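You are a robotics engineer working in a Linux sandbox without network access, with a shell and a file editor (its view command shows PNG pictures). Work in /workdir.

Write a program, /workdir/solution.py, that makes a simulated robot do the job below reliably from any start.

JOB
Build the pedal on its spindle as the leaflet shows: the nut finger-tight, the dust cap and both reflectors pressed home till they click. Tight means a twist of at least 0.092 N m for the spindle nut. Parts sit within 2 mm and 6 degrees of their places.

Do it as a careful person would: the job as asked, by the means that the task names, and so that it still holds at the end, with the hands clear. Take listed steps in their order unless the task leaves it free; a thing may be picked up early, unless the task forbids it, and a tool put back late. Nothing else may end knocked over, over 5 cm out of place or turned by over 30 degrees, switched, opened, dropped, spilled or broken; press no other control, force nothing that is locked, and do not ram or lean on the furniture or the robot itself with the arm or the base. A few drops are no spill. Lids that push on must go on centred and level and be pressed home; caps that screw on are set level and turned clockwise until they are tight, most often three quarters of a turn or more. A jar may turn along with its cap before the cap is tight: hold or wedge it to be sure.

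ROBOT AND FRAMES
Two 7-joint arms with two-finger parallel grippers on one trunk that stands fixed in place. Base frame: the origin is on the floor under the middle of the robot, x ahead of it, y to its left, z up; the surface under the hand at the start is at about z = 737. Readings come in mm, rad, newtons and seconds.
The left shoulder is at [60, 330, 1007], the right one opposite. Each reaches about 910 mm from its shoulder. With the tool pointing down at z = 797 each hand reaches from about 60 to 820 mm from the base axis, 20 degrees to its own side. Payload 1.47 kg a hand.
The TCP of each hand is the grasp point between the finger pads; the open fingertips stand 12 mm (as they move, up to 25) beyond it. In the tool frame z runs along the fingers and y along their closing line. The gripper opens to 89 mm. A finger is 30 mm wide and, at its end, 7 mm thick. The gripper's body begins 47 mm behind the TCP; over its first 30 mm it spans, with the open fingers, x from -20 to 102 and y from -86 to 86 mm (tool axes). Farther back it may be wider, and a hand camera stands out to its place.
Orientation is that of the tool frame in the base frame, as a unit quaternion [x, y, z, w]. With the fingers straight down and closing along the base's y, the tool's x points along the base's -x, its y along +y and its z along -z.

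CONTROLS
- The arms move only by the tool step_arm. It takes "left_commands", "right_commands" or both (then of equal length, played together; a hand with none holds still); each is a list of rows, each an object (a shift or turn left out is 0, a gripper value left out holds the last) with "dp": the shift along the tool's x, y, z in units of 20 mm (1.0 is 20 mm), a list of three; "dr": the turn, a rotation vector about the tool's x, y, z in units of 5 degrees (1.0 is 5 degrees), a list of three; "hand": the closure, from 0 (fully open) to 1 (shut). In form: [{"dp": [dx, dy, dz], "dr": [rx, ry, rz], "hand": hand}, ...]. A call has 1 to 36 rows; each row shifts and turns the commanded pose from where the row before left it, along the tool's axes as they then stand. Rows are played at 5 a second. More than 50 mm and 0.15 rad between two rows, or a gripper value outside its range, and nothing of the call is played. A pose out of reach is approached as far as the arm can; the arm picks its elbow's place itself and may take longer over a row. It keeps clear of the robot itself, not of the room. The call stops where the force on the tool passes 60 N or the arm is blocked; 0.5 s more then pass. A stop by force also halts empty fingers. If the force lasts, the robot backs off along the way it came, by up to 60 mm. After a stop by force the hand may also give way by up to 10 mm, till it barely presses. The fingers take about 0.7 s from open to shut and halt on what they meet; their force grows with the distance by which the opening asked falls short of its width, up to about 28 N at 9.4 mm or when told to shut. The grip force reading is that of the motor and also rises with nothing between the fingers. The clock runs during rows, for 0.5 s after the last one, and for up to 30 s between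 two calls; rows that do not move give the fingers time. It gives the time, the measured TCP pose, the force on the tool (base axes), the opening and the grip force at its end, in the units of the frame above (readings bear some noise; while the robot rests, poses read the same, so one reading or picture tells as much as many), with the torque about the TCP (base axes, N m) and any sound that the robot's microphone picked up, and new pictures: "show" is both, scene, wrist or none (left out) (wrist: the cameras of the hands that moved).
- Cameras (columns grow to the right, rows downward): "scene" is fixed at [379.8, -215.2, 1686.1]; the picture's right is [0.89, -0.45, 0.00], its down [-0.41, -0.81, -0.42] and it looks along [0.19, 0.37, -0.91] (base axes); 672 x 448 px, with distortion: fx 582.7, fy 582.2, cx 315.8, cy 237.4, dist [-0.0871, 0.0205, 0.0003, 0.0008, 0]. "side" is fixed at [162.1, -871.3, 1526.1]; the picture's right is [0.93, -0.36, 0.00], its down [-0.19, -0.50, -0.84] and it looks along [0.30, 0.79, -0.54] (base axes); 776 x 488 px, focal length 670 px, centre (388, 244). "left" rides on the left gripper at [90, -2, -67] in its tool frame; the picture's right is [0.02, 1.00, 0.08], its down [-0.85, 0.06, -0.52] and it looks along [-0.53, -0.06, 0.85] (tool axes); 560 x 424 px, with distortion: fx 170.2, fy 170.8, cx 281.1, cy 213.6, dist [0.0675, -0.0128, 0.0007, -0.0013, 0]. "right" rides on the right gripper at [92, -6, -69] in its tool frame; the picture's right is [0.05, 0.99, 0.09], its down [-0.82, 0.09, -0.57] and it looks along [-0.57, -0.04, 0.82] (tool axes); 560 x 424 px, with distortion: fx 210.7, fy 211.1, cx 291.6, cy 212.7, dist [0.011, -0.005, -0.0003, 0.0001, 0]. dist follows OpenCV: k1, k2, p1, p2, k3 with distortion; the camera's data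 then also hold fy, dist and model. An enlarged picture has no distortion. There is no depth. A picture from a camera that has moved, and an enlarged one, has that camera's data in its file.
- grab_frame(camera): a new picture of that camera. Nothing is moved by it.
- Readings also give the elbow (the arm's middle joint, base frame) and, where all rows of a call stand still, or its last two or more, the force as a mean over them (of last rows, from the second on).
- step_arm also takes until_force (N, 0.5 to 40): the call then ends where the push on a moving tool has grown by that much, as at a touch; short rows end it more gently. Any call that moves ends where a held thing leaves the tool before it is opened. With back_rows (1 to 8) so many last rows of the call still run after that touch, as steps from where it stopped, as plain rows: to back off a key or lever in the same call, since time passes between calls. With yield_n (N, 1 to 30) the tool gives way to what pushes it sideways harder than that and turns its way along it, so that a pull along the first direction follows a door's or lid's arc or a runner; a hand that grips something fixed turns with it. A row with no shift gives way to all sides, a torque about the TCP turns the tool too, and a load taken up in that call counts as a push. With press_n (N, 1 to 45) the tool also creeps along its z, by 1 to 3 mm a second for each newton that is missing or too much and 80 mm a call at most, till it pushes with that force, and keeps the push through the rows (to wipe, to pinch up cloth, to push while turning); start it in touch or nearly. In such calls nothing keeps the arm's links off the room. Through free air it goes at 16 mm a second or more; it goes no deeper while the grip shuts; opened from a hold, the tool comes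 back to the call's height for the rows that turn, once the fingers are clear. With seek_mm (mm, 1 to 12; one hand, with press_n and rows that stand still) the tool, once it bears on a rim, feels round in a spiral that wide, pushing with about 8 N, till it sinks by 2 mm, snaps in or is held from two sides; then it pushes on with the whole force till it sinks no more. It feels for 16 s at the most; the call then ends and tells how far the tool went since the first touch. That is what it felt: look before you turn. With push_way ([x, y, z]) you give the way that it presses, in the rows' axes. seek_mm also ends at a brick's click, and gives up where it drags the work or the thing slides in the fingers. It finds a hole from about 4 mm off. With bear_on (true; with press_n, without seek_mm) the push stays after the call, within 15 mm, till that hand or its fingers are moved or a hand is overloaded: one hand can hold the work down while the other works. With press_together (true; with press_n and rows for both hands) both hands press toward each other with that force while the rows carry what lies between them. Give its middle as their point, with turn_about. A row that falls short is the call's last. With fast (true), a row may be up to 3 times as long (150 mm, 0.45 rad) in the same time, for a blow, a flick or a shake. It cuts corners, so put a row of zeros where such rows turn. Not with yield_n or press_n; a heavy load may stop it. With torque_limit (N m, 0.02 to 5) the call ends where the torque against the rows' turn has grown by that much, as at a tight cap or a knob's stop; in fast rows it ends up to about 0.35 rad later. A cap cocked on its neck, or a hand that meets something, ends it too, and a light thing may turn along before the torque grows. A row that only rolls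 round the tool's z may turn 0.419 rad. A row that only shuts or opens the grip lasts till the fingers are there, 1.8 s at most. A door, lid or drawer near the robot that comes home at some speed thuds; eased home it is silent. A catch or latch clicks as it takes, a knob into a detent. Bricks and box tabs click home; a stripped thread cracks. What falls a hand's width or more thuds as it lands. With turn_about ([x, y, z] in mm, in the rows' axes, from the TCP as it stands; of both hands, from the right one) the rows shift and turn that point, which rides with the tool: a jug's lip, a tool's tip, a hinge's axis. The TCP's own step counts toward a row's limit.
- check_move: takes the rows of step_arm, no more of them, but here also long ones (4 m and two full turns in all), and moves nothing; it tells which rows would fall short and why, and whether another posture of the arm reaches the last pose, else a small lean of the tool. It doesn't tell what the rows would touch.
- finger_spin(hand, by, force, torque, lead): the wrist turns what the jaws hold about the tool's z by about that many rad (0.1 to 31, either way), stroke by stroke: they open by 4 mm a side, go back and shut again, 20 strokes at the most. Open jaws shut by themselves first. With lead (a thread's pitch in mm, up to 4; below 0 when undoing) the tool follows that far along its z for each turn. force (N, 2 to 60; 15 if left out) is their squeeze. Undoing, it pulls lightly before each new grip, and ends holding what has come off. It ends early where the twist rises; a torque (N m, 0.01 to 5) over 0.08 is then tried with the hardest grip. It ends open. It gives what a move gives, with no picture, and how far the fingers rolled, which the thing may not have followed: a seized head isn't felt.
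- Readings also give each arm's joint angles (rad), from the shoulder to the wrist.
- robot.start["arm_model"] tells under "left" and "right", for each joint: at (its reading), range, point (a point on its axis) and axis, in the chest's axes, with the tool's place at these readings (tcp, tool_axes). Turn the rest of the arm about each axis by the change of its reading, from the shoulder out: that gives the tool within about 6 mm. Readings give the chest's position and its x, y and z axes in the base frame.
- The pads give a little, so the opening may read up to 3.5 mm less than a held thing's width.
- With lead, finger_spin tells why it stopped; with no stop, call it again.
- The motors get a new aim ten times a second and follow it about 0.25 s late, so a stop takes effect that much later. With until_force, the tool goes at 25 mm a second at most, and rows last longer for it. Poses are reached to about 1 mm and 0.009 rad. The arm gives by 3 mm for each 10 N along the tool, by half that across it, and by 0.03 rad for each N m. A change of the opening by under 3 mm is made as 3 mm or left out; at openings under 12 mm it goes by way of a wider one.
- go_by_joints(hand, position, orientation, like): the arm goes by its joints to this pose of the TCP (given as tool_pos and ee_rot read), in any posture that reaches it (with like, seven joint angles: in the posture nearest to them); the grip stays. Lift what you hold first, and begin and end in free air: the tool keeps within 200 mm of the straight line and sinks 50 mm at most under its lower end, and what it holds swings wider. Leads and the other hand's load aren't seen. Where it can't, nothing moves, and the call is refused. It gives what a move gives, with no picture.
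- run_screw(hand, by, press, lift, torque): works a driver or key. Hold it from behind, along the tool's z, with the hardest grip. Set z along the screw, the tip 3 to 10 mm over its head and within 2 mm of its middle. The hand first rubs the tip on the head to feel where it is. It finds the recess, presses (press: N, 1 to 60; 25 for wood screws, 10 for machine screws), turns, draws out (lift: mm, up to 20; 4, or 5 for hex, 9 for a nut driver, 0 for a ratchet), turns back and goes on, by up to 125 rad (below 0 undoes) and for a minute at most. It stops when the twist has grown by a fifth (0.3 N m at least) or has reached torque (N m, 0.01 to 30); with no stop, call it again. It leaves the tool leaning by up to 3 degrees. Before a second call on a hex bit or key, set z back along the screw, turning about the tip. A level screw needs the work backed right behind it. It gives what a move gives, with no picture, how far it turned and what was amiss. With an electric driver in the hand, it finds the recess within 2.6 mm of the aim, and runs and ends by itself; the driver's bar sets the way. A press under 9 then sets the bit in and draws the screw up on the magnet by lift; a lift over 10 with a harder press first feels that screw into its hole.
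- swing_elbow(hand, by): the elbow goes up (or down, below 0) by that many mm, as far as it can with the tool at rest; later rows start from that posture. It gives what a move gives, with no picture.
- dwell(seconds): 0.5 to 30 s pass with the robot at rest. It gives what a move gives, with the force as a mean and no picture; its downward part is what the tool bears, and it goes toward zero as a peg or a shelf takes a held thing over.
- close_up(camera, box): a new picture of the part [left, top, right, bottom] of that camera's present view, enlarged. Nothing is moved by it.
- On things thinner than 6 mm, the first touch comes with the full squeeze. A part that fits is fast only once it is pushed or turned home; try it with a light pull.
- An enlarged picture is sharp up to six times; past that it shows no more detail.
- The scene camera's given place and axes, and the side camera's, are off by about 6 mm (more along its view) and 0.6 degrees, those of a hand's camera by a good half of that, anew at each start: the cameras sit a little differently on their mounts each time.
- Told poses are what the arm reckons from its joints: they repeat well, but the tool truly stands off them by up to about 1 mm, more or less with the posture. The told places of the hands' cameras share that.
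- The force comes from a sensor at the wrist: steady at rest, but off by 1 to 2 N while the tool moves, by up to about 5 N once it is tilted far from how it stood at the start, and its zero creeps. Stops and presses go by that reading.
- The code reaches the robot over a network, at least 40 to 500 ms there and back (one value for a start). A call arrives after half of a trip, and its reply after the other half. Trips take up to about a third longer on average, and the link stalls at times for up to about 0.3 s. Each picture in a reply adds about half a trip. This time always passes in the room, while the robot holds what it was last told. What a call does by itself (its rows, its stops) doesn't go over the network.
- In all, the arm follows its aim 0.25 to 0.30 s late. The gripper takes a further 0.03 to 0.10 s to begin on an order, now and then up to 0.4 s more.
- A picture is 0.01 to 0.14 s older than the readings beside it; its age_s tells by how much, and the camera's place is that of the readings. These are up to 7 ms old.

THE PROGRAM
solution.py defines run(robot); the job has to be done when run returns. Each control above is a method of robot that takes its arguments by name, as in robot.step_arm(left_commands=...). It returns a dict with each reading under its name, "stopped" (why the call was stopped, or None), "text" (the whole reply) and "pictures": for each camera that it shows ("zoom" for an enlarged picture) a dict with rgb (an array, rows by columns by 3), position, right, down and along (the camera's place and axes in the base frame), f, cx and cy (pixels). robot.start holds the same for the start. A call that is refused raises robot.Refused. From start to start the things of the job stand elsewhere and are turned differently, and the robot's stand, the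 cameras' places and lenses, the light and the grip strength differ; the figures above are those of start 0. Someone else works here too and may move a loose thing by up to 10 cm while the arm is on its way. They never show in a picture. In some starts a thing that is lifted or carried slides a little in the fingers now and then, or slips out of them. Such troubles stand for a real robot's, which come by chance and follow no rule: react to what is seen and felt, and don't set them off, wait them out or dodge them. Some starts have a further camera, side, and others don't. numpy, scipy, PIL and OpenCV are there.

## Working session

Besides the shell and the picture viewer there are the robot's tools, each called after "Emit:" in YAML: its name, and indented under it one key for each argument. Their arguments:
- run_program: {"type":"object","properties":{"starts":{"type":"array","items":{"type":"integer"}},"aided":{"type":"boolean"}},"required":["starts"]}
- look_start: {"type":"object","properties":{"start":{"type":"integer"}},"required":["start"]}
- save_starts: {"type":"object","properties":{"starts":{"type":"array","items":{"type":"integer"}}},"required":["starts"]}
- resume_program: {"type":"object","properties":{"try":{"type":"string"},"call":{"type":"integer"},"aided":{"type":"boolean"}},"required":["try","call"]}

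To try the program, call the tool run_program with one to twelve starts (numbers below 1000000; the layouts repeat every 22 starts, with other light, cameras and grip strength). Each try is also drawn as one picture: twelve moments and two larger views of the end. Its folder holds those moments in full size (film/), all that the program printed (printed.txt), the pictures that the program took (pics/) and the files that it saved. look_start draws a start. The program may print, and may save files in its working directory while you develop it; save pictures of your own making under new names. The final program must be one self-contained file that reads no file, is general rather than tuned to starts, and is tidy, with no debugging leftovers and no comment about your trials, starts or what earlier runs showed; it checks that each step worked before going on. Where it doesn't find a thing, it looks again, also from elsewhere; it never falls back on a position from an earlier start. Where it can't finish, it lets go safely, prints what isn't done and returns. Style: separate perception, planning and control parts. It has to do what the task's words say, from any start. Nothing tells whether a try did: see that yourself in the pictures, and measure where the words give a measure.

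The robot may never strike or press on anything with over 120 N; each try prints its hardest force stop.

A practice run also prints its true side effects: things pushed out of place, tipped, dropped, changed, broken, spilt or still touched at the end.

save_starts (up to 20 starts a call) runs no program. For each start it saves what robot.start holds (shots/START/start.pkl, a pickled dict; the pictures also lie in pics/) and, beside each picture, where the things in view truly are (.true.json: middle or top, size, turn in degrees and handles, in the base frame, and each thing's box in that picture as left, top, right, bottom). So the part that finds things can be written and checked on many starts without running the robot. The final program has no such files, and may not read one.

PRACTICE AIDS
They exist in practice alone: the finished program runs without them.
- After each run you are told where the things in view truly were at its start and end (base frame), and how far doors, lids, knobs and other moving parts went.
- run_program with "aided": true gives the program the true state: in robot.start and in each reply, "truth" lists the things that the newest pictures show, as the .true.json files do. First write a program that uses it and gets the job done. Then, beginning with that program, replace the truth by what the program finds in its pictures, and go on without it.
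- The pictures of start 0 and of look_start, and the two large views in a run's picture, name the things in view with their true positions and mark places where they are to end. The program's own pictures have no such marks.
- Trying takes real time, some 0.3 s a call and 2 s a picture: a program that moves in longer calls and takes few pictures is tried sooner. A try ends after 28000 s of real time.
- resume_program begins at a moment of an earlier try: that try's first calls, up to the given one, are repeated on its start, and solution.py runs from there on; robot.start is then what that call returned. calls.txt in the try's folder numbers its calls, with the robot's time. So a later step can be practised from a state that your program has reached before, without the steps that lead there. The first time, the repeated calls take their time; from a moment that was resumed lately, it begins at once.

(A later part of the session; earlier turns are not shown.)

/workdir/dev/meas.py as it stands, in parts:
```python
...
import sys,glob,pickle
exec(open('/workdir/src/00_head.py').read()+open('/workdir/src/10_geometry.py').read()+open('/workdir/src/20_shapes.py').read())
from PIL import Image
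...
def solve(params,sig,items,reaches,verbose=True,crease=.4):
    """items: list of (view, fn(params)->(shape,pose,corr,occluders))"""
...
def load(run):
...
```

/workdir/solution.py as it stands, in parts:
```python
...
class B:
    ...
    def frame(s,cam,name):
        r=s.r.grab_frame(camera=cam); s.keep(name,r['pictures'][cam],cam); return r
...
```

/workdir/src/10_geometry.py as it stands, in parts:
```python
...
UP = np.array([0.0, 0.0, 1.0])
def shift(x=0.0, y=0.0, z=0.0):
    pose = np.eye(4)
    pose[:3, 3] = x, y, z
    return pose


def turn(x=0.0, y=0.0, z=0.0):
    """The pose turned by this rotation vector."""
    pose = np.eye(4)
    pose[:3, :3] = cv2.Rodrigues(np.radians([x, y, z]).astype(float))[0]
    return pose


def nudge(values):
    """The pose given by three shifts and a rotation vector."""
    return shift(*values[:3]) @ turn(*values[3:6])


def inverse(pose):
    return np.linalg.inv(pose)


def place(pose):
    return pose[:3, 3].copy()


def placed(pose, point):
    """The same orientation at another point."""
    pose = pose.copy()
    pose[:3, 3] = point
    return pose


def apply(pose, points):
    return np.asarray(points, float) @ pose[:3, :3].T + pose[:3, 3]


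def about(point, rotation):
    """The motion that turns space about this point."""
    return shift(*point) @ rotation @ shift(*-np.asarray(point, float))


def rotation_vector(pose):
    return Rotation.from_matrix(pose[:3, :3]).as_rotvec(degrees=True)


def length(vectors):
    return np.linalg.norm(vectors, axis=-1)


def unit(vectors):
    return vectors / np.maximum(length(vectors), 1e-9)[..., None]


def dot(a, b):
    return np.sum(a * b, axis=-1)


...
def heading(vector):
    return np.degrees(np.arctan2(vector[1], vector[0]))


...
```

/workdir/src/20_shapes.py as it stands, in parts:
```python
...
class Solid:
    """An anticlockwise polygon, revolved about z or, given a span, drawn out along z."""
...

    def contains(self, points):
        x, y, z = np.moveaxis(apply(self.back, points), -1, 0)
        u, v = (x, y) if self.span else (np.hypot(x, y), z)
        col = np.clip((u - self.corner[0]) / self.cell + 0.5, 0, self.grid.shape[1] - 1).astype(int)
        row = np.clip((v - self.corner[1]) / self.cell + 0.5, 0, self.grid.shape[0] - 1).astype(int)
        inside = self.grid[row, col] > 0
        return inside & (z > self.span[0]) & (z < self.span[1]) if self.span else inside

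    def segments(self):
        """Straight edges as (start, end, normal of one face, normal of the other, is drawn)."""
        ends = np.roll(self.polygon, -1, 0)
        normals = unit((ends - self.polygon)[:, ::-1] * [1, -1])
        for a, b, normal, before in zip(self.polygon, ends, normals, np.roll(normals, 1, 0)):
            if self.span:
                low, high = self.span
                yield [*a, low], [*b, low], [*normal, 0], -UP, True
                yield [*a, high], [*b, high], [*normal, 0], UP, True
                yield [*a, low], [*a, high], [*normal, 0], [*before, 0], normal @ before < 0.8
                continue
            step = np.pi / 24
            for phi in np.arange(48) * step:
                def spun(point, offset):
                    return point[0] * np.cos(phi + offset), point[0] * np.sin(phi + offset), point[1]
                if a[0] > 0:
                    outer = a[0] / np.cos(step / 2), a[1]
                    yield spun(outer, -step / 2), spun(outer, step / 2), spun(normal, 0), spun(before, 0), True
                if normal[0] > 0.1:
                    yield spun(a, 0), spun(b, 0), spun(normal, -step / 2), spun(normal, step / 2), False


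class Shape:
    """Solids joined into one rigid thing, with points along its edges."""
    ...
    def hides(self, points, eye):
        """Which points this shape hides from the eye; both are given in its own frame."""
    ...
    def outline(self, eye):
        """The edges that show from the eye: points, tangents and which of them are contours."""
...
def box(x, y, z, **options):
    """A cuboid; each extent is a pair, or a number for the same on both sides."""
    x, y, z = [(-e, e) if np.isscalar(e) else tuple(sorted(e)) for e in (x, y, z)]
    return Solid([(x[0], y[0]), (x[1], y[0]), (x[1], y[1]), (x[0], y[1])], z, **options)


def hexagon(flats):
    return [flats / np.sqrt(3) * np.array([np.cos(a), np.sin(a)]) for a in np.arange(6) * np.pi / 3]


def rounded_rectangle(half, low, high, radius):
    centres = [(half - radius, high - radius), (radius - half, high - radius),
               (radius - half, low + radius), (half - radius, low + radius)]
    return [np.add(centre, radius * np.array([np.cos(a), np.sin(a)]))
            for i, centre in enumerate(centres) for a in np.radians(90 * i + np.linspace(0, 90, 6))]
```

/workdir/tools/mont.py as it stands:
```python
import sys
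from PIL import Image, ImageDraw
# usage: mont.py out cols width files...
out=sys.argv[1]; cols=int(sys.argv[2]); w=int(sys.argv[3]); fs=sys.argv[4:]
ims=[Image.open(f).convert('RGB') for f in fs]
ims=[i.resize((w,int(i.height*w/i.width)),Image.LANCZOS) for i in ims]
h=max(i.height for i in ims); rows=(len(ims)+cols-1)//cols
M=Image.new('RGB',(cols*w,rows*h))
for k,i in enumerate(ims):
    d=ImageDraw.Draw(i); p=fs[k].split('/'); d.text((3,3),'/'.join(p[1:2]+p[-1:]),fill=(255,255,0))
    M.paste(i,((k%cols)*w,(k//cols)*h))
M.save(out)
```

Emit:
run_program:
  starts: [22,23,25,26,27,31,33,35]
  aided: true

```text
start 22: the program ran to its end; ended at 24 s after 36 calls; force stops 0; side effects: none; picture: runs/018_start22/film.png
truly, at the start (base frame, mm): pedal seal middle [530.0, 157.0, 759.0], turned 93.0 degrees; red sealed bearing middle [603.0, 165.0, 760.0], turned 95.0 degrees; pedal body middle [437.0, -3.0, 753.0], turned -98.0 degrees; green sealed bearing middle [560.0, -131.0, 761.0], turned 94.0 degrees; spindle nut middle [530.0, -115.0, 754.0], turned -59.0 degrees; dust cap middle [640.0, 265.0, 748.0], turned -144.0 degrees; pedal reflector middle [696.0, -73.0, 775.0], turned 80.0 degrees; pedal reflector middle [741.0, -105.0, 775.0], turned -92.0 degrees; spindle block middle [600.0, 19.0, 815.0], turned -84.0 degrees; pedal board middle [630.0, 22.0, 750.0], turned -84.0 degrees
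truly, at the end (base frame, mm): pedal seal middle [530.0, 157.0, 759.0], turned 93.0 degrees; red sealed bearing middle [603.0, 165.0, 760.0], turned 95.0 degrees; pedal body middle [437.0, -3.0, 753.0], turned -98.0 degrees; green sealed bearing middle [560.0, -131.0, 761.0], turned 94.0 degrees; spindle nut middle [530.0, -115.0, 754.0], turned -59.0 degrees; dust cap middle [640.0, 265.0, 748.0], turned -144.0 degrees; pedal reflector middle [696.0, -73.0, 775.0], turned 80.0 degrees; pedal reflector middle [741.0, -105.0, 775.0], turned -92.0 degrees; spindle block middle [600.0, 19.0, 815.0], turned -84.0 degrees; pedal board middle [630.0, 22.0, 750.0], turned -84.0 degrees; pedal leaflet middle [889.0, 124.0, 866.0], turned -91.0 degrees
real 25 [{'name': 'pedal leaflet', 'centre': [889.0, 124.0, 866.0], 'size': [409.0, 188.0, 259.0], 'yaw': -91.0, 'tilt': 0, 'foot_top_z': [737.0, 996.0]}]

start 23: the program ran to its end; ended at 25 s after 36 calls; force stops 0; side effects: none; picture: runs/018_start23/film.png
truly, at the start (base frame, mm): pedal seal middle [574.0, -111.0, 765.0], turned 91.0 degrees; red sealed bearing middle [621.0, 176.0, 766.0], turned 74.0 degrees; pedal body middle [524.0, 180.0, 784.0], turned 14.0 degrees; green sealed bearing middle [689.0, 165.0, 767.0], turned -83.0 degrees; spindle nut middle [784.0, -33.0, 760.0], turned -89.0 degrees; dust cap middle [508.0, -80.0, 754.0], turned -70.0 degrees; pedal reflector middle [736.0, -107.0, 781.0], turned 90.0 degrees; pedal reflector middle [741.0, -152.0, 781.0], turned 83.0 degrees; spindle block middle [651.0, 25.0, 822.0], turned -99.0 degrees; pedal board middle [681.0, 20.0, 756.0], turned -99.0 degrees
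truly, at the end (base frame, mm): pedal seal middle [574.0, -111.0, 765.0], turned 91.0 degrees; red sealed bearing middle [621.0, 176.0, 766.0], turned 74.0 degrees; pedal body middle [524.0, 180.0, 784.0], turned 14.0 degrees; green sealed bearing middle [689.0, 165.0, 767.0], turned -83.0 degrees; spindle nut middle [784.0, -33.0, 760.0], turned -89.0 degrees; dust cap middle [508.0, -80.0, 754.0], turned -70.0 degrees; pedal reflector middle [736.0, -107.0, 781.0], turned 90.0 degrees; pedal reflector middle [741.0, -152.0, 781.0], turned 83.0 degrees; spindle block middle [651.0, 25.0, 822.0], turned -99.0 degrees; pedal board middle [681.0, 20.0, 756.0], turned -99.0 degrees; pedal leaflet middle [929.0, 1.0, 867.0], turned -100.0 degrees
real 24 [{'name': 'pedal leaflet', 'centre': [929.0, 1.0, 867.0], 'size': [391.0, 180.0, 247.0], 'yaw': -100.0, 'tilt': 0, 'foot_top_z': [743.0, 991.0]}]

start 25: the program ran to its end; ended at 36 s after 38 calls; force stops 0; side effects: none; picture: runs/018_start25/film.png
truly, at the start (base frame, mm): pedal seal middle [551.0, 58.0, 757.0], turned 87.0 degrees; red sealed bearing middle [616.0, 65.0, 758.0], turned -98.0 degrees; pedal body middle [475.0, 119.0, 774.0], turned 155.0 degrees; green sealed bearing middle [586.0, -210.0, 758.0], turned -65.0 degrees; spindle nut middle [674.0, 19.0, 752.0], turned -121.0 degrees; dust cap middle [721.0, -54.0, 757.0], turned -51.0 degrees; pedal reflector middle [723.0, -135.0, 772.0], turned 88.0 degrees; pedal reflector middle [750.0, -214.0, 772.0], turned 86.0 degrees; spindle block middle [619.0, -69.0, 809.0], turned -82.0 degrees; pedal board middle [647.0, -66.0, 748.0], turned -82.0 degrees
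truly, at the end (base frame, mm): pedal seal middle [551.0, 58.0, 757.0], turned 87.0 degrees; red sealed bearing middle [616.0, 65.0, 758.0], turned -98.0 degrees; pedal body middle [475.0, 119.0, 774.0], turned 155.0 degrees; green sealed bearing middle [586.0, -210.0, 758.0], turned -65.0 degrees; spindle nut middle [674.0, 19.0, 752.0], turned -121.0 degrees; dust cap middle [721.0, -54.0, 757.0], turned -51.0 degrees; pedal reflector middle [723.0, -135.0, 772.0], turned 88.0 degrees; pedal reflector middle [750.0, -214.0, 772.0], turned 86.0 degrees; spindle block middle [619.0, -69.0, 809.0], turned -82.0 degrees; pedal board middle [647.0, -66.0, 748.0], turned -82.0 degrees; pedal leaflet middle [898.0, -81.0, 872.0], turned -86.0 degrees
real 32 [{'name': 'pedal leaflet', 'centre': [898.0, -81.0, 872.0], 'size': [429.0, 197.0, 271.0], 'yaw': -86.0, 'tilt': 0, 'foot_top_z': [736.0, 1007.0]}]

start 26: the program ran to its end; ended at 25 s after 35 calls; force stops 0; side effects: none; picture: runs/018_start26/film.png
truly, at the start (base frame, mm): pedal seal middle [573.0, 102.0, 755.0], turned 98.0 degrees; red sealed bearing middle [642.0, 99.0, 756.0], turned 65.0 degrees; pedal body middle [788.0, 148.0, 774.0], turned -95.0 degrees; green sealed bearing middle [559.0, -178.0, 757.0], turned 89.0 degrees; spindle nut middle [648.0, -135.0, 750.0], turned -100.0 degrees; dust cap middle [644.0, 140.0, 756.0], turned 137.0 degrees; pedal reflector middle [730.0, -159.0, 771.0], turned 82.0 degrees; pedal reflector middle [716.0, -207.0, 771.0], turned 113.0 degrees; spindle block middle [619.0, -41.0, 810.0], turned -93.0 degrees; pedal board middle [647.0, -42.0, 747.0], turned -93.0 degrees
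truly, at the end (base frame, mm): pedal seal middle [573.0, 102.0, 755.0], turned 98.0 degrees; red sealed bearing middle [642.0, 99.0, 756.0], turned 65.0 degrees; pedal body middle [788.0, 148.0, 774.0], turned -95.0 degrees; green sealed bearing middle [559.0, -178.0, 757.0], turned 89.0 degrees; spindle nut middle [648.0, -135.0, 750.0], turned -100.0 degrees; dust cap middle [644.0, 140.0, 756.0], turned 137.0 degrees; pedal reflector middle [730.0, -159.0, 771.0], turned 82.0 degrees; pedal reflector middle [716.0, -207.0, 771.0], turned 113.0 degrees; spindle block middle [619.0, -41.0, 810.0], turned -93.0 degrees; pedal board middle [647.0, -42.0, 747.0], turned -93.0 degrees; pedal leaflet middle [934.0, -43.0, 864.0], turned -95.0 degrees
real 24 [{'name': 'pedal leaflet', 'centre': [934.0, -43.0, 864.0], 'size': [410.0, 188.0, 259.0], 'yaw': -95.0, 'tilt': 0, 'foot_top_z': [734.0, 993.0]}]

start 27: the program ran to its end; ended at 28 s after 36 calls; force stops 0; side effects: none; picture: runs/018_start27/film.png
truly, at the start (base frame, mm): pedal seal middle [571.0, -69.0, 769.0], turned 76.0 degrees; red sealed bearing middle [565.0, 199.0, 770.0], turned 70.0 degrees; pedal body middle [738.0, -156.0, 787.0], turned -108.0 degrees; green sealed bearing middle [630.0, 201.0, 770.0], turned 90.0 degrees; spindle nut middle [614.0, 226.0, 764.0], turned -61.0 degrees; dust cap middle [632.0, -151.0, 758.0], turned 67.0 degrees; pedal reflector middle [718.0, -38.0, 784.0], turned 97.0 degrees; pedal reflector middle [724.0, -69.0, 784.0], turned 91.0 degrees; spindle block middle [619.0, 66.0, 821.0], turned -89.0 degrees; pedal board middle [647.0, 67.0, 761.0], turned -89.0 degrees
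truly, at the end (base frame, mm): pedal seal middle [571.0, -69.0, 769.0], turned 76.0 degrees; red sealed bearing middle [565.0, 199.0, 770.0], turned 70.0 degrees; pedal body middle [738.0, -156.0, 787.0], turned -108.0 degrees; green sealed bearing middle [630.0, 201.0, 770.0], turned 90.0 degrees; spindle nut middle [614.0, 226.0, 764.0], turned -61.0 degrees; dust cap middle [632.0, -151.0, 758.0], turned 67.0 degrees; pedal reflector middle [718.0, -38.0, 784.0], turned 97.0 degrees; pedal reflector middle [724.0, -69.0, 784.0], turned 91.0 degrees; spindle block middle [619.0, 66.0, 821.0], turned -89.0 degrees; pedal board middle [647.0, 67.0, 761.0], turned -89.0 degrees; pedal leaflet middle [881.0, 173.0, 872.0], turned -84.0 degrees
real 27 [{'name': 'pedal leaflet', 'centre': [881.0, 173.0, 872.0], 'size': [390.0, 179.0, 247.0], 'yaw': -84.0, 'tilt': 0, 'foot_top_z': [748.0, 995.0]}]

start 31: the program ran to its end; ended at 34 s after 33 calls; force stops 0; side effects: none; picture: runs/018_start31/film.png
truly, at the start (base frame, mm): pedal seal middle [590.0, 108.0, 752.0], turned 96.0 degrees; red sealed bearing middle [589.0, -162.0, 753.0], turned -89.0 degrees; pedal body middle [669.0, 207.0, 769.0], turned -129.0 degrees; green sealed bearing middle [655.0, 108.0, 753.0], turned -89.0 degrees; spindle nut middle [504.0, 133.0, 735.0], turned -42.0 degrees; dust cap middle [843.0, 63.0, 741.0], turned 135.0 degrees; pedal reflector middle [738.0, -100.0, 766.0], turned -94.0 degrees; pedal reflector middle [732.0, -189.0, 766.0], turned 83.0 degrees; spindle block middle [641.0, -27.0, 804.0], turned -90.0 degrees; pedal board middle [669.0, -27.0, 743.0], turned -90.0 degrees
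truly, at the end (base frame, mm): pedal seal middle [590.0, 108.0, 752.0], turned 96.0 degrees; red sealed bearing middle [589.0, -162.0, 753.0], turned -89.0 degrees; pedal body middle [669.0, 207.0, 769.0], turned -129.0 degrees; green sealed bearing middle [655.0, 108.0, 753.0], turned -89.0 degrees; spindle nut middle [504.0, 133.0, 735.0], turned -42.0 degrees; dust cap middle [843.0, 63.0, 741.0], turned 135.0 degrees; pedal reflector middle [738.0, -100.0, 766.0], turned -94.0 degrees; pedal reflector middle [732.0, -189.0, 766.0], turned 83.0 degrees; spindle block middle [641.0, -27.0, 804.0], turned -90.0 degrees; pedal board middle [669.0, -27.0, 743.0], turned -90.0 degrees
real 27 None

start 33: the program ran to its end; ended at 26 s after 35 calls; force stops 0; side effects: none; picture: runs/018_start33/film.png
truly, at the start (base frame, mm): pedal seal middle [508.0, -100.0, 769.0], turned 90.0 degrees; red sealed bearing middle [600.0, 169.0, 770.0], turned 83.0 degrees; pedal body middle [696.0, -64.0, 799.0], turned 113.0 degrees; green sealed bearing middle [663.0, 147.0, 770.0], turned 63.0 degrees; spindle nut middle [766.0, 86.0, 763.0], turned 81.0 degrees; dust cap middle [488.0, 128.0, 758.0], turned 150.0 degrees; pedal reflector middle [653.0, -119.0, 784.0], turned 70.0 degrees; pedal reflector middle [641.0, -142.0, 784.0], turned 81.0 degrees; spindle block middle [604.0, 18.0, 824.0], turned -109.0 degrees; pedal board middle [632.0, 8.0, 760.0], turned -109.0 degrees
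truly, at the end (base frame, mm): pedal seal middle [508.0, -100.0, 769.0], turned 90.0 degrees; red sealed bearing middle [600.0, 169.0, 770.0], turned 83.0 degrees; pedal body middle [696.0, -64.0, 799.0], turned 113.0 degrees; green sealed bearing middle [663.0, 147.0, 770.0], turned 63.0 degrees; spindle nut middle [766.0, 86.0, 763.0], turned 81.0 degrees; dust cap middle [488.0, 128.0, 758.0], turned 150.0 degrees; pedal reflector middle [653.0, -119.0, 784.0], turned 70.0 degrees; pedal reflector middle [641.0, -142.0, 784.0], turned 81.0 degrees; spindle block middle [604.0, 18.0, 824.0], turned -109.0 degrees; pedal board middle [632.0, 8.0, 760.0], turned -109.0 degrees; pedal leaflet middle [920.0, -65.0, 874.0], turned -95.0 degrees
real 25 [{'name': 'pedal leaflet', 'centre': [920.0, -65.0, 874.0], 'size': [401.0, 184.0, 253.0], 'yaw': -95.0, 'tilt': 0, 'foot_top_z': [747.0, 1000.0]}]

start 35: the program ran to its end; ended at 21 s after 36 calls; force stops 0; side effects: none; picture: runs/018_start35/film.png
truly, at the start (base frame, mm): pedal seal middle [561.0, 173.0, 756.0], turned -75.0 degrees; red sealed bearing middle [527.0, -110.0, 757.0], turned -80.0 degrees; pedal body middle [725.0, 245.0, 775.0], turned 132.0 degrees; green sealed bearing middle [630.0, 166.0, 757.0], turned -74.0 degrees; spindle nut middle [782.0, 21.0, 739.0], turned -115.0 degrees; dust cap middle [547.0, 119.0, 756.0], turned 20.0 degrees; pedal reflector middle [692.0, -76.0, 772.0], turned 76.0 degrees; pedal reflector middle [677.0, -108.0, 772.0], turned 65.0 degrees; spindle block middle [598.0, 26.0, 812.0], turned -97.0 degrees; pedal board middle [627.0, 22.0, 747.0], turned -97.0 degrees
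truly, at the end (base frame, mm): pedal seal middle [561.0, 173.0, 756.0], turned -75.0 degrees; red sealed bearing middle [527.0, -110.0, 757.0], turned -80.0 degrees; pedal body middle [725.0, 245.0, 775.0], turned 132.0 degrees; green sealed bearing middle [630.0, 166.0, 757.0], turned -74.0 degrees; spindle nut middle [782.0, 21.0, 739.0], turned -115.0 degrees; dust cap middle [547.0, 119.0, 756.0], turned 20.0 degrees; pedal reflector middle [692.0, -76.0, 772.0], turned 76.0 degrees; pedal reflector middle [677.0, -108.0, 772.0], turned 65.0 degrees; spindle block middle [598.0, 26.0, 812.0], turned -97.0 degrees; pedal board middle [627.0, 22.0, 747.0], turned -97.0 degrees; pedal leaflet middle [904.0, 63.0, 857.0], turned -89.0 degrees
real 23 [{'name': 'pedal leaflet', 'centre': [904.0, 63.0, 857.0], 'size': [388.0, 178.0, 245.0], 'yaw': -89.0, 'tilt': 0, 'foot_top_z': [734.0, 980.0]}]
```

```bash
cd /workdir && python3 tools/mont.py /tmp/m1.png 4 480 runs/018_start25/left_t[01].png runs/018_start25/right_t[01].png runs/018_start25/left_t[23].png runs/018_start25/right_t[23].png runs/018_start31/left_t[01].png runs/018_start33/right_t[01].png runs/018_start25/left_f*.png runs/018_start33/right_f24.png
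```

```text
(no output)
```

View /tmp/m1.png

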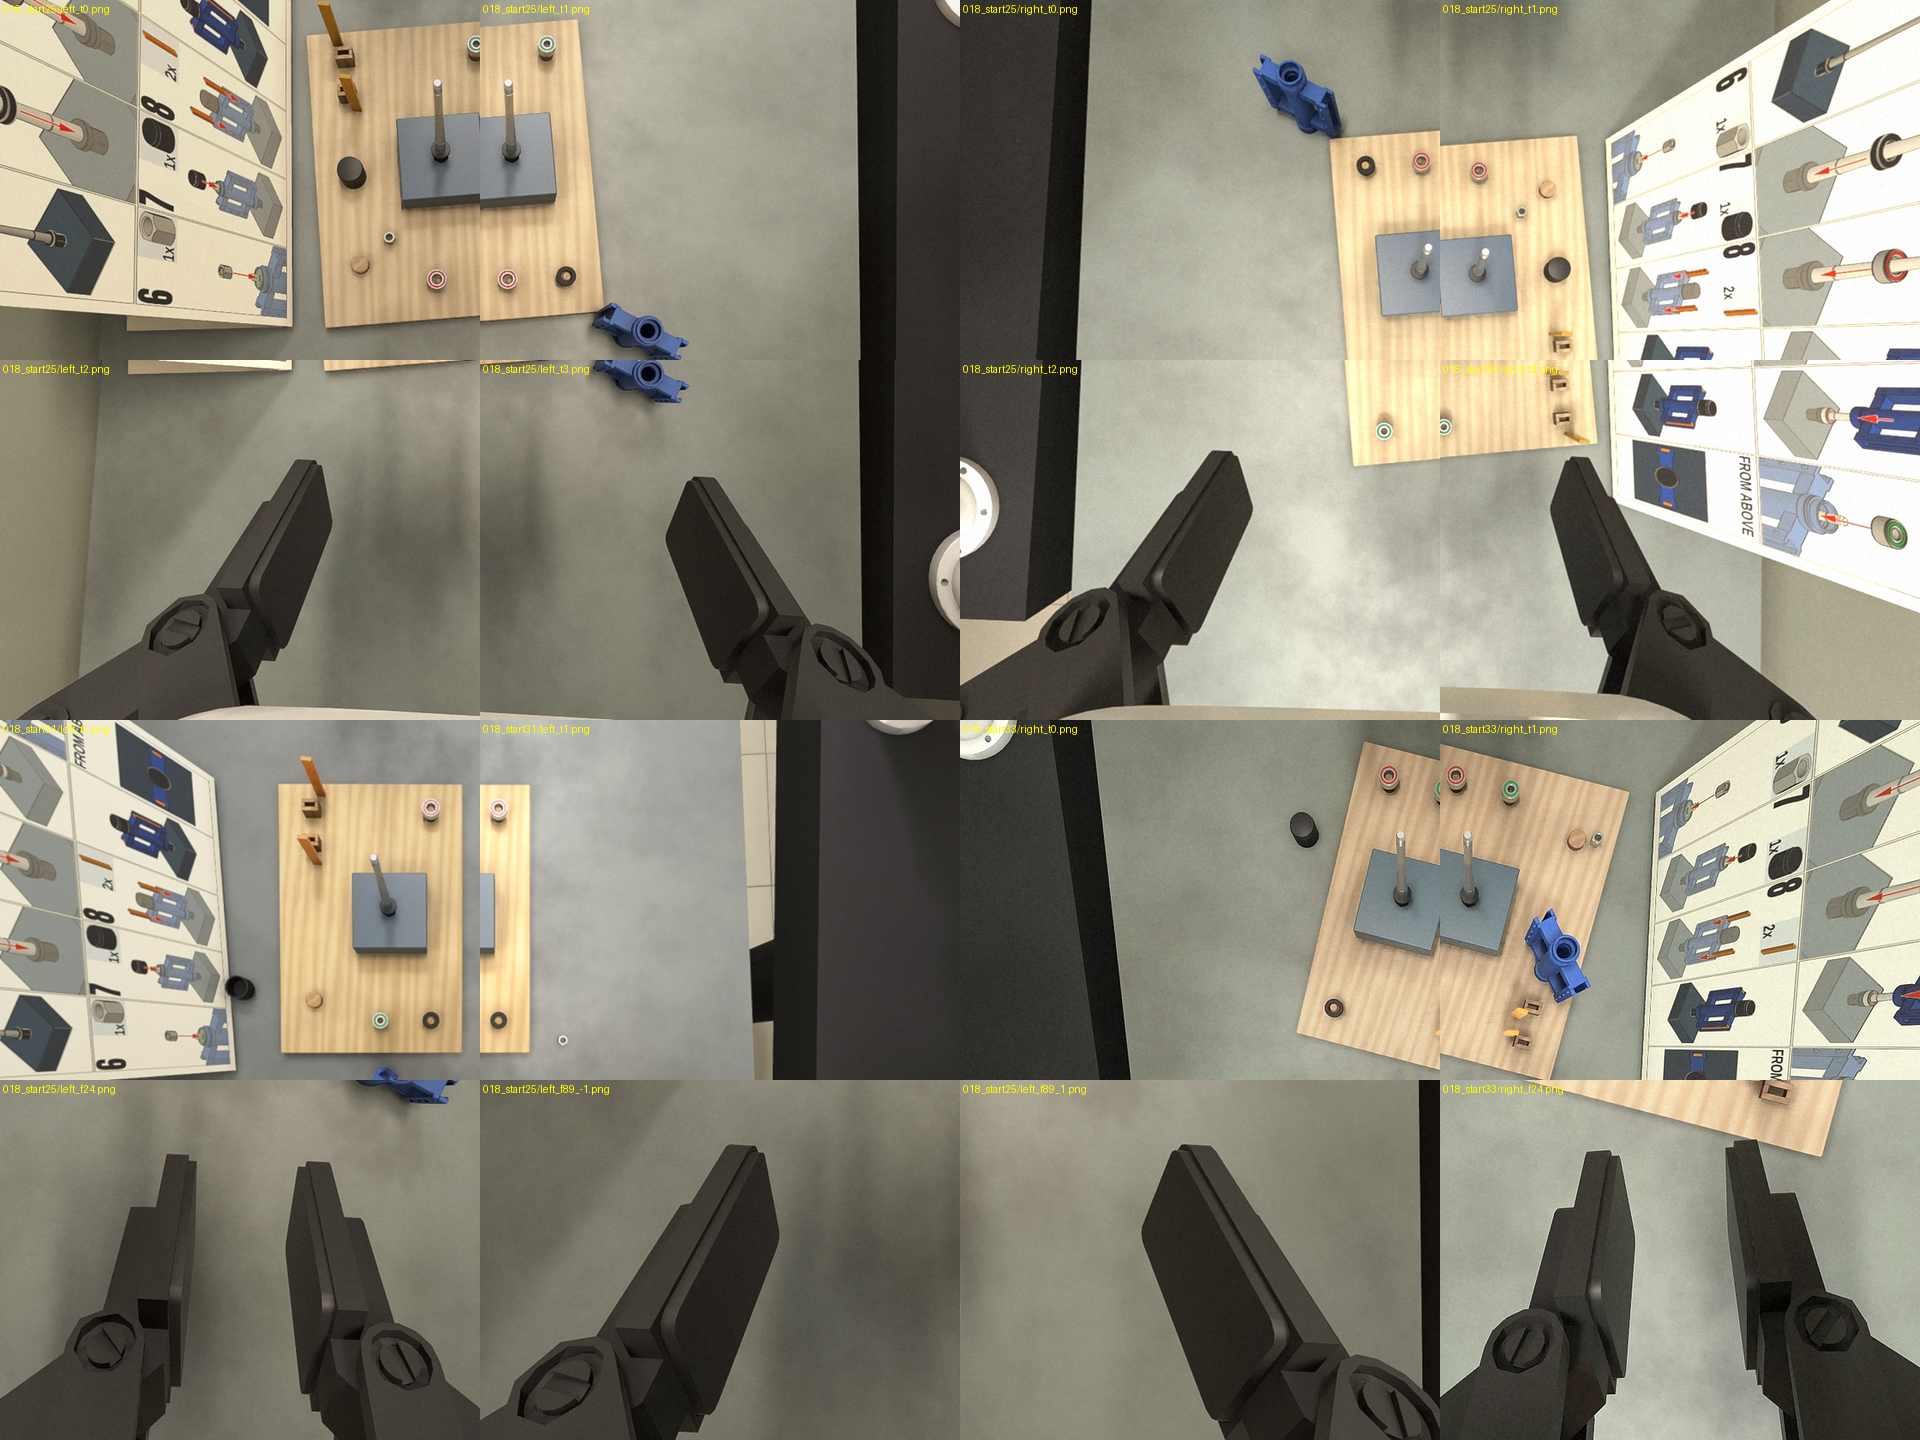

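```bash
cd /workdir
python3 - <<'E'
s=open('src/20_shapes.py').read()
s=s.replace('''    def segments(self):''','''    def cloud(self, spacing):
        """Points that fill the solid."""
        low, high = self.polygon.min(0), self.polygon.max(0)
        limits = [*zip(low, high), self.span] if self.span else [(-high[0], high[0])] * 2 + [(low[1], high[1])]
        axes = [np.linspace(a + 0.1, b - 0.1, int((b - a) / spacing) + 2) for a, b in limits]
        points = apply(self.at, np.stack(np.meshgrid(*axes), -1).reshape(-1, 3))
        return points[self.contains(points)]

    def segments(self):''')
s=s.replace('''    def contains(self, points):
        return np.any(''','''    @functools.cached_property
    def cloud(self):
        """Points in and on the shape, for judging clearances."""
        points = np.vstack([self.points] + [solid.cloud(3 * self.spacing) for solid in self.solids])
        return points[np.unique(np.round(points / self.spacing), axis=0, return_index=True)[1]]

    def contains(self, points):
        return np.any(''')
s+='''
def disc(radius, low, high, **options):
    return Solid([(0, low), (radius, low), (radius, high), (0, high)], **options)


def ring_shape(outer, inner, height, bands=()):
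    """A ring with broken edges; the bands are the radii where the colour of its faces changes."""
    face = [inner + 0.52, *bands, outer - 0.43]
    return Shape([Solid([(inner, 0.52), *[(r, 0) for r in face], (outer, 0.43), (outer, height - 0.43),
                         *[(r, height) for r in face[::-1]], (inner, height - 0.52)])])


def nut_shape():
    flats = [Solid([(5.2, -3), (6.53, -3.77), (6.53, 3.77), (5.2, 3)], (0.3, 8.75), turn(z=30 + 60 * i))
             for i in range(6)]
    return Shape([Solid([(4.09, 0.5), (4.59, 0), (6.55, 0), (6.55, 9.05), (4.59, 9.05), (4.09, 8.55)])] + flats, 1.0)


def cap_shape():
    return Shape([Solid([(13.9, 0), (16.27, 0), (16.27, 15.56), (15.05, 18.64), (0, 21), (0, 17), (13.9, 17)])])


def body_shape():
    """The pedal body stands along z; its wings reach out along x, each ending in a slot."""
    solids = [Solid([(13.2, 0), (15.97, 0), (15.97, 9.04), (13.58, 9.04), (13.58, 70.15), (15.95, 70.15),
                     (15.95, 77), (13.7, 77), (13.7, 81.7), (13.1, 82.3), (11.83, 82.3), (11.33, 81.8),
                     (11.33, 75.05), (7.95, 75.05), (7.95, 9), (12.3, 9), (12.3, 1)])]
    for k in (-1, 1):
        solids += [box((9 * k, 34.2 * k), 8.9, (12.2, 21), rounding=0.9),
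                   box((9 * k, 34.2 * k), 8.9, (61.15, 70.07), rounding=0.9),
                   box((34.2 * k, 39.15 * k), 11, (12.2, 70.07), rounding=0.7),
                   box((39.15 * k, 46.3 * k), 11, (12.2, 17.9), rounding=0.7)]
        for j in (-1, 1):
            solids += [box((39.15 * k, 46.3 * k), (6.92 * j, 11 * j), (17.9, 70.07), rounding=0.7),
                       box((44.76 * k, 46.3 * k), (5.14 * j, 6.92 * j), (17.9, 68), rounding=0.3)]
    return Shape(solids)


def block_shape():
    return Shape([box(50, 50, (0, 27), rounding=1.9), Solid(hexagon(15), (27, 36.8)),
                  Solid([(0, 36.8), (11, 36.8), (11, 39.5), (5.98, 39.5), (5.98, 55.1), (3.95, 102), (4, 123.9),
                         (4, 131.94), (2.95, 133), (0, 133)])])


PEGS = np.array([(-55, -145, 8), (-55, 145, 8), (15, 145, 8)], float)


def fittings_shape():
    """The pegs and holders on the board, in the block's frame."""
    return Shape([disc(9, 0, 8, at=shift(x, y)) for x, y, _ in PEGS] + [disc(11.5, 0, 6, at=shift(100, 120))]
                 + [box(12, 8, (0, 14), at=shift(105, y)) for y in (-110, -160)])


def board_shape():
    return Shape([box((-100, 160), 190, (-12, 0))], 6.0)


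def leaflet_shape(height=310):
    """The sheet faces along -x and leans back from its foot on the y axis."""
    return Shape([box((0, 2), 202, (0, height), at=turn(y=35))], 5.0)


def fingertip(width):
    """How far the fingers reach beyond the TCP at this opening."""
    return np.interp(width, [0, 5, 13, 24, 32, 45, 60, 75, 89], [24.2, 24.5, 24.9, 24.9, 24.5, 23.3, 20.9, 17.1, 12.05])


@functools.cache
def finger_shape():
    """One finger, from the end of its pad's face: the pad looks along y, the tip along z."""
    flat = turn(x=90)
    return Shape([Solid(rounded_rectangle(14.56, -47.2, -1.34, 2.5), (0, 2), flat),
                  Solid(rounded_rectangle(16, -48.6, 0, 4)[:12] + [(-16, -48.6), (16, -48.6)], (2, 7), flat),
                  Solid(rounded_rectangle(8, -42, -7.3, 7)[:12] + [(-8, -42), (8, -42)], (7, 14), flat)])


def fingers(tool, width):
    """Both fingers as (shape, pose)."""
    return [(finger_shape(), tool @ turn(z=angle) @ shift(0, -width / 2, fingertip(width))) for angle in (0, 180)]


def hand_boxes(width):
    """Boxes round the hand as (low corner, high corner) in the tool frame: first the ten of the jaws."""
    tip, half = fingertip(width), width / 2
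    jaw = [[(-13.5, half, tip - 49), (13.5, half + 7, tip - 0.5)],
           [(-16, half, tip - 49), (16, half + 7, tip - 3)],
           [(-7, half + 7, tip - 49), (7, half + 14, tip - 9)],
           [(-14, half, -60), (14, half + 23, tip - 40)],
           [(-12, half + 20, -100), (12, min(half + 56, 86), tip - 58)]]
    mirrored = [[(a[0], -b[1], a[2]), (b[0], -a[1], b[2])] for a, b in jaw]
    return np.array(jaw + mirrored + [[(-21, -62, -150), (32, 62, -46.5)],  # palm
                                      [(72, -22, -105), (112, 22, -52)],  # camera
                                      [(0, -14, -150), (105, 14, -88)],  # its bracket
                                      [(-62, -50, -160), (45, 50, -90)],
                                      [(-50, -50, -300), (50, 50, -150)]])  # wrist


def box_corners(boxes):
    return np.array([list(itertools.product(*b.T)) for b in boxes])

'''
open('src/20_shapes.py','w').write(s)
E
cat > src/30_vision.py <<'E'

# ---------------------------------------------------------------------------------------------
# Perception: matching shapes to pictures
# ---------------------------------------------------------------------------------------------

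class View:
    """A picture without distortion, and the pose of the camera that took it."""

    def __init__(self, picture, pose):
        self.rgb = picture["rgb"].astype(np.float32)
        self.size = np.array(self.rgb.shape[1::-1])
        self.focal, self.centre = picture["f"], np.array([picture["cx"], picture["cy"]]) - 0.5
        self.pose = pose
        self.fields = {}

    @property
    def eye(self):
        return place(self.pose)

    def grain(self, points):
        """The size of a pixel at these points."""
        return np.maximum((points - self.eye) @ self.pose[:3, 2], 1.0) / self.focal

    def project(self, points):
        return ((points - self.eye) @ self.pose[:3, :2]) / self.grain(points)[..., None] + self.centre

    def cast(self, pixels, point, normal=UP):
        """Where the rays through these pixels meet a plane."""
        rays = (pixels - self.centre) / self.focal @ self.pose[:3, :2].T + self.pose[:3, 2]
        return self.eye + rays * ((point - self.eye) @ normal / (rays @ normal))[..., None]

    def shows(self, points):
        pixels = self.project(points)
        return ((pixels > 3) & (pixels < self.size - 4)).all(-1)

    def edge_field(self, shrink):
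        """Edges of the shrunk picture as complex numbers: twice their direction, and a strength up to 1."""
        if shrink not in self.fields:
            small = cv2.resize(self.rgb, None, fx=1 / shrink, fy=1 / shrink, interpolation=cv2.INTER_AREA)
            small = 22 * np.sqrt(cv2.GaussianBlur(small, (0, 0), 0.5 + 0.5 / shrink) + 10)
            slope = (cv2.Scharr(small, -1, 1, 0) + 1j * cv2.Scharr(small, -1, 0, 1)) / 32
            field = (slope ** 2).sum(-1)
            self.fields[shrink] = (field / (abs(field) + 25)).astype(np.complex64)
        return self.fields[shrink]


def sample(image, pixels):
    pixels = np.asarray(pixels, np.float32)
    return cv2.remap(image, pixels[..., 0], pixels[..., 1], cv2.INTER_LINEAR, borderMode=cv2.BORDER_REPLICATE)


def unblocked(view, points, blockers):
    """Which points are in the picture and not behind one of the blockers, each a (shape, pose)."""
    seen = view.shows(points)
    for shape, pose in blockers:
        back = inverse(pose)
        seen[seen] = ~shape.hides(apply(back, points[seen]), apply(back, view.eye))
    return seen


class Trace:
    """The edges that a shape in a given pose should show in one view."""

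    def __init__(self, view, shape, pose, blockers=()):
        points, tangents, contour = shape.outline(apply(inverse(pose), view.eye))
        points = apply(pose, points)
        seen = unblocked(view, points, blockers)
        self.view, self.points, self.tangents = view, points[seen], tangents[seen] @ pose[:3, :3].T
        foreshortening = length(np.cross(unit(self.tangents), unit(self.points - view.eye)))
        self.weights = np.where(contour[seen], 1.0, 0.5) * foreshortening

    def drawn(self, motion=np.eye(4)):
        """The moved points, their pixels and the edges' normals in the picture."""
        points = apply(motion, self.points)
        pixels = self.view.project(points)
        along = self.view.project(apply(motion, self.points + 0.1 * self.tangents)) - pixels
        return points, pixels, unit(along[:, ::-1] * [1, -1])

    def best_shift(self, shrink, reach):
        """How well the edges agree with the picture (up to 1) at the best shift within reach, in pixels."""
        if len(self.points) < 8:
            return 0.0, np.zeros(2)
        some = np.linspace(0, len(self.points) - 1, min(len(self.points), 200)).astype(int)
        _, pixels, normals = self.drawn()
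        cols, rows = ((pixels[some] + 0.5) / shrink).astype(int).T
        steps = int(np.ceil(reach / shrink))
        field = np.pad(self.view.edge_field(shrink), (steps, steps + 1))
        windows = np.lib.stride_tricks.sliding_window_view(field, (2 * steps + 1,) * 2)[rows, cols]
        expected = self.weights[some] * (normals[some] @ [1, -1j]) ** 2 / self.weights[some].sum()
        scores = np.einsum("i,ijk->jk", expected.astype(np.complex64), windows).real
        row, col = np.unravel_index(scores.argmax(), scores.shape)
        return float(scores[row, col]), (np.array([col, row]) - steps) * shrink

    def gaps(self, motion, reach):
        """For each moved point: itself, the way across its edge, the mm to the picture's edge, and a weight."""
        points, pixels, normals = self.drawn(motion)
        grain = self.view.grain(points)
        step, ticks = max(reach / np.median(grain) / 8, 0.35), np.arange(-9, 10)
        image = cv2.GaussianBlur(self.view.rgb, (0, 0), max(0.6, 0.7 * step))
        line = pixels[:, None] + step * ticks[:, None] * normals[:, None]
        colours = sum(sample(image, line + side * normals[:, None, ::-1] * [1, -1]) for side in (-2, 0, 2)) / 3
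        slope = length(colours[:, 2:] - colours[:, :-2]) / (2 * step)
        before, here, after = slope[:, :-2], slope[:, 1:-1], slope[:, 2:]
        peaks = here * ((here >= after) & (here > before))
        best = np.arange(len(points)), np.argmax(np.sqrt(peaks) * np.exp(-0.5 * (ticks[2:-2] / 6) ** 2), 1)
        between = 0.5 * (before - after)[best] / np.minimum((before - 2 * here + after)[best], -1e-6)
        gaps = (ticks[2:-2][best[1]] + np.clip(between, -0.5, 0.5)) * step * grain
        strength = (peaks[best] * max(1.0, step)) ** 2
        weights = self.weights * strength / (strength + 9) / (1 + (gaps / (2.8 * step * grain)) ** 2) ** 2
        across = normals @ self.view.pose[:3, :2].T
        across -= np.outer(dot(normals, pixels - self.view.centre) / self.view.focal, self.view.pose[:3, 2])
        return points, across, gaps, weights / (0.025 + 1.6 * grain ** 2)


def fit(traces, pivot, spread, reach):
    """The motion that lays the traces on the pictures' edges, found within about reach mm.

    The spread tells how far it may go: shifts along and turns about the pivot's axes, and growth.
    """
    spread, values = np.append(spread, [1e-6] * (7 - len(spread))), np.zeros(7)
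    traces = [trace for trace in traces if len(trace.points) >= 8]
    motion, back = np.eye(4), inverse(pivot)
    for now in np.geomspace(reach, 0.25, 7) if traces else ():
        points, across, gaps, weights = map(np.concatenate, zip(*[trace.gaps(motion, now) for trace in traces]))
        points, across = apply(back, points) - values[:3], across @ pivot[:3, :3]
        slopes = np.column_stack([across, np.radians(np.cross(points, across)), dot(points, across)]) * spread
        normal = slopes.T @ (slopes * weights[:, None]) + np.eye(7)
        values += spread * np.linalg.solve(normal, slopes.T @ (weights * gaps) - values / spread)
        motion = pivot @ nudge(values) @ grown(1 + values[6]) @ back
    return motion


def agreement(view, shape, pose, blockers=()):
    """How well the picture shows the shape in just this pose, from about 0 to 1."""
    shrink = max(1, round(0.3 / view.grain(apply(pose, shape.middle))))
    return Trace(view, shape, pose, blockers).best_shift(shrink, 0)[0]


def refine(views, shape, pose, spread, reach, blockers=(), axes=np.eye(4)):
    """The pose that fits these views best, starting from one that is nearly right."""
    for now in (reach, min(reach, 0.6)):
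        pivot = placed(axes, apply(pose, shape.middle))
        pose = fit([Trace(view, shape, pose, blockers) for view in views], pivot, spread, now) @ pose
    return pose


def match(view, shape, guesses, radius, spread, blockers=(), axes=np.eye(4), level=True):
    """Slides each guess up to radius mm, level or across the view, and refines the best: (agreement, pose)."""
    found = []
    for guess in guesses:
        middle = apply(guess, shape.middle)
        grain = view.grain(middle)
        shrink = max(1, round(np.clip(shape.radius / 32, 0.45, 5) / grain))
        score, offset = Trace(view, shape, guess, blockers).best_shift(shrink, radius / grain)
        target = view.cast(view.project(middle) + offset, middle, UP if level else unit(middle - view.eye))
        found.append((score, shift(*target - middle) @ guess, 2.2 * shrink * grain))
    poses = [refine([view], shape, pose, spread, reach, blockers, axes)
             for _, pose, reach in sorted(found, key=lambda entry: -entry[0])[:3]]
    return max(((agreement(view, shape, pose, blockers), pose) for pose in poses), key=lambda entry: entry[0])


def camera_error(sightings):
    """The motion that takes a hand camera from its told pose to its true one, in the tool frame.

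    Each sighting is a view in the tool frame and the pose of a finger that it shows.
    """
    pivot, motion = sightings[0][0].pose, np.eye(4)
    rows, wanted = [], []
    for view, pose in sightings:
        trace = Trace(view, finger_shape(), pose)
        middle = trace.points.mean(0)
        grain = view.grain(middle)
        _, offset = trace.best_shift(max(1, round(0.8 / grain)), 11 / grain)
        seen = view.cast(view.project(middle) + offset, middle, unit(middle - view.eye))
        rows.append(np.eye(3) - np.outer(*[unit(seen - view.eye)] * 2))
        wanted.append(rows[-1] @ (seen - middle))
    motion = shift(*np.linalg.lstsq(np.vstack(rows), np.concatenate(wanted), rcond=None)[0])
    for reach in (2.0, 0.6):
        traces = [Trace(view, finger_shape(), motion @ pose) for view, pose in sightings]
        motion = fit(traces, pivot, [4, 4, 4, 0.2, 0.2, 0.2], reach) @ motion
    return min(agreement(view, finger_shape(), motion @ pose) for view, pose in sightings), inverse(motion)

E
cat >> src/10_geometry.py <<'E'

def grown(scale):
    return np.diag([scale, scale, scale, 1.0])

E
cat > dev/off.py <<'E'
import sys,glob,pickle,time,os
os.environ['OMP_NUM_THREADS']='1'
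exec(''.join(open(f).read() for f in sorted(glob.glob('/workdir/src/*.py'))))
from PIL import Image
np.set_printoptions(precision=2,suppress=True,linewidth=200)
def told(p):
    T=np.eye(4); T[:3,:3]=Rotation.from_matrix(np.array([p['right'],p['down'],p['along']]).T).as_matrix(); T[:3,3]=p['position']; return T
def toolpose(st,h):
    T=np.eye(4); T[:3,:3]=Rotation.from_quat(st[h+'_ee_rot']).as_matrix(); T[:3,3]=st[h+'_tool_pos']; return T
def loadrun(run):
    D={f.split('/')[-1][:-4]:pickle.load(open(f,'rb')) for f in sorted(glob.glob(f'{run}/*.pkl'))}
    T=D.pop('start')['T']; V={}
    for h in('left','right'):
        d=D[h+'_f24']; tool=toolpose(d['st'],h); S=[]
        for n,sides in(('f24',(0,1)),('f89_-1',(0,)),('f89_1',(1,))):
            d=D[f'{h}_{n}']; v=View(d['pic'],inverse(tool)@told(d['pic']))
            S+=[(v,fingers(np.eye(4),d['st'][h+'_gripper_width'])[k][1]) for k in sides]
        t=time.time(); sc,E=camera_error(S); loadrun.info=getattr(loadrun,'info',[])+[(h,round(sc,2),place(E@S[0][0].pose)-S[0][0].eye,rotation_vector(E),round(time.time()-t,2))]
        for n,d in D.items():
            if d['cam']==h: V[n]=View(d['pic'],tool@E@inverse(tool)@told(d['pic'])); V[n].tool=tool
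    return V,T
def overlay(v,items,size=None):
    im=v.rgb.astype(np.uint8).copy()
    for sh,pose in items:
        for p in Trace(v,sh,pose).drawn()[1]: cv2.circle(im,tuple(np.round(p*16).astype(int)),14,(0,255,0),-1,cv2.LINE_AA,4)
    return im if size is None else cv2.resize(im,(size,size*3//4),interpolation=cv2.INTER_AREA)
def sheet(ims,cols,out):
    ims=list(ims)
    while len(ims)%cols: ims.append(ims[0]*0)
    Image.fromarray(np.vstack([np.hstack(ims[i:i+cols]) for i in range(0,len(ims),cols)])).save(out)
E
cat > dev/t1.py <<'E'
exec(open('/workdir/dev/off.py').read())
blk=block_shape(); ims=[]
for run in sorted(glob.glob('/workdir/runs/018_*')):
    loadrun.info=[]; V,T=loadrun(run); print(run[-2:],*[x for i in loadrun.info for x in i])
    t=T['spindle block'][0]; s=max(T['pedal board'][0]['size'])/380
    for h in('left','right'):
        v=V[h+'_z_spindleblock_0']; t0=time.time()
        sc,P=match(v,blk,[shift(t['centre'][0]+10,t['centre'][1]-10,749)@turn(z=a)@grown(k) for a in range(-45,45,6) for k in(.92,.99)],25,[5,5,10,.2,.2,5])
        k=length(P[:3,0]); P=about(v.eye,grown(s/k))@P
        print('    ',h,round(sc,2),place(P)-[*t['centre'][:2],t['foot_top_z'][0]],round(heading(P[:,0])-t['yaw']-90,1),round(time.time()-t0,2))
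        if len(ims)<6 and run[-2:] in('22','25','31'): ims.append(cv2.resize(overlay(V[h+('_t0' if h=='left' else '_t1')],[(blk,P),(fittings_shape(),P),(board_shape(),P)]),None,fx=1.2,fy=1.2))
sheet(ims,3,'/tmp/m1.png')
E
python3 dev/t1.py
```

```text
22 left 0.44 [1.26 0.81 4.17] [0.34 0.21 0.28] 0.11 right 0.52 [-2.67 -1.34  3.24] [ 0.02 -0.14  0.33] 0.12
     left 0.74 [-0.28 -0.09 -1.46] -0.1 0.23
     right 0.75 [-0.34  1.2  -0.35] -0.1 0.24
23 left 0.4 [-0.76  1.36 -1.5 ] [-0.66 -0.23  0.16] 0.13 right 0.52 [-0.19  0.03 -0.65] [-0.01  0.22 -0.12] 0.12
     left 0.75 [ 1.06 -2.22 -2.41] -0.1 0.24
     right 0.78 [ 2.08  0.55 -0.11] -0.1 0.23
25 left 0.52 [ 0.16 -0.8   2.68] [ 0.25 -0.01 -0.26] 0.13 right 0.58 [4.48 1.71 4.15] [-0.05 -0.03 -0.11] 0.11
     left 0.79 [ 0.07 -0.82 -1.1 ] -0.2 0.23
     right 0.79 [-0.55  0.11  0.03] -0.3 0.22
26 left 0.42 [-1.37  1.47  2.86] [-0.11  0.1  -0.08] 0.12 right 0.48 [-1.44 -3.23 -2.59] [ 0.15 -0.17  0.2 ] 0.12
     left 0.79 [-0.73 -0.07 -3.03] 0.3 0.22
     right 0.79 [-0.47  0.85  0.32] 0.5 0.24
27 left 0.53 [ 0.84 -1.07 -0.75] [-0.32  0.05  0.28] 0.11 right 0.57 [ 5.01 -1.77 -0.82] [-0.1   0.03  0.25] 0.11
     left 0.75 [ 2.33 -2.01 -3.4 ] 0.2 0.22
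     right 0.5 [-3.21 -9.68 12.35] 0.8 0.28
31 left 0.43 [-0.65 -1.56 -0.15] [-0.    0.21  0.27] 0.17 right 0.53 [-4.29 -1.12  6.07] [-0.27  0.19  0.09] 0.14
     left 0.79 [ 0.45  0.33 -2.42] -0.3 0.26
     right 0.79 [ 0.05 -1.73  1.99] -0.3 0.25
33 left 0.39 [ 1.12 -0.42 -3.93] [-0.03  0.    0.01] 0.12 right 0.48 [-3.36  0.15  2.59] [-0.29  0.13  0.22] 0.13
     left 0.71 [ 0.26 -2.13 -1.77] -0.0 0.26
     right 0.69 [ 0.21  2.76 -1.71] 0.0 0.36
35 left 0.44 [-1.46  0.14  5.82] [-0.1  -0.03 -0.02] 0.12 right 0.5 [ 2.25  1.32 -2.11] [ 0.08  0.01 -0.15] 0.13
     left 0.75 [-0.76  1.7   0.8 ] 0.2 0.28
     right 0.74 [-0.51  1.6  -3.29] 0.2 0.24
```

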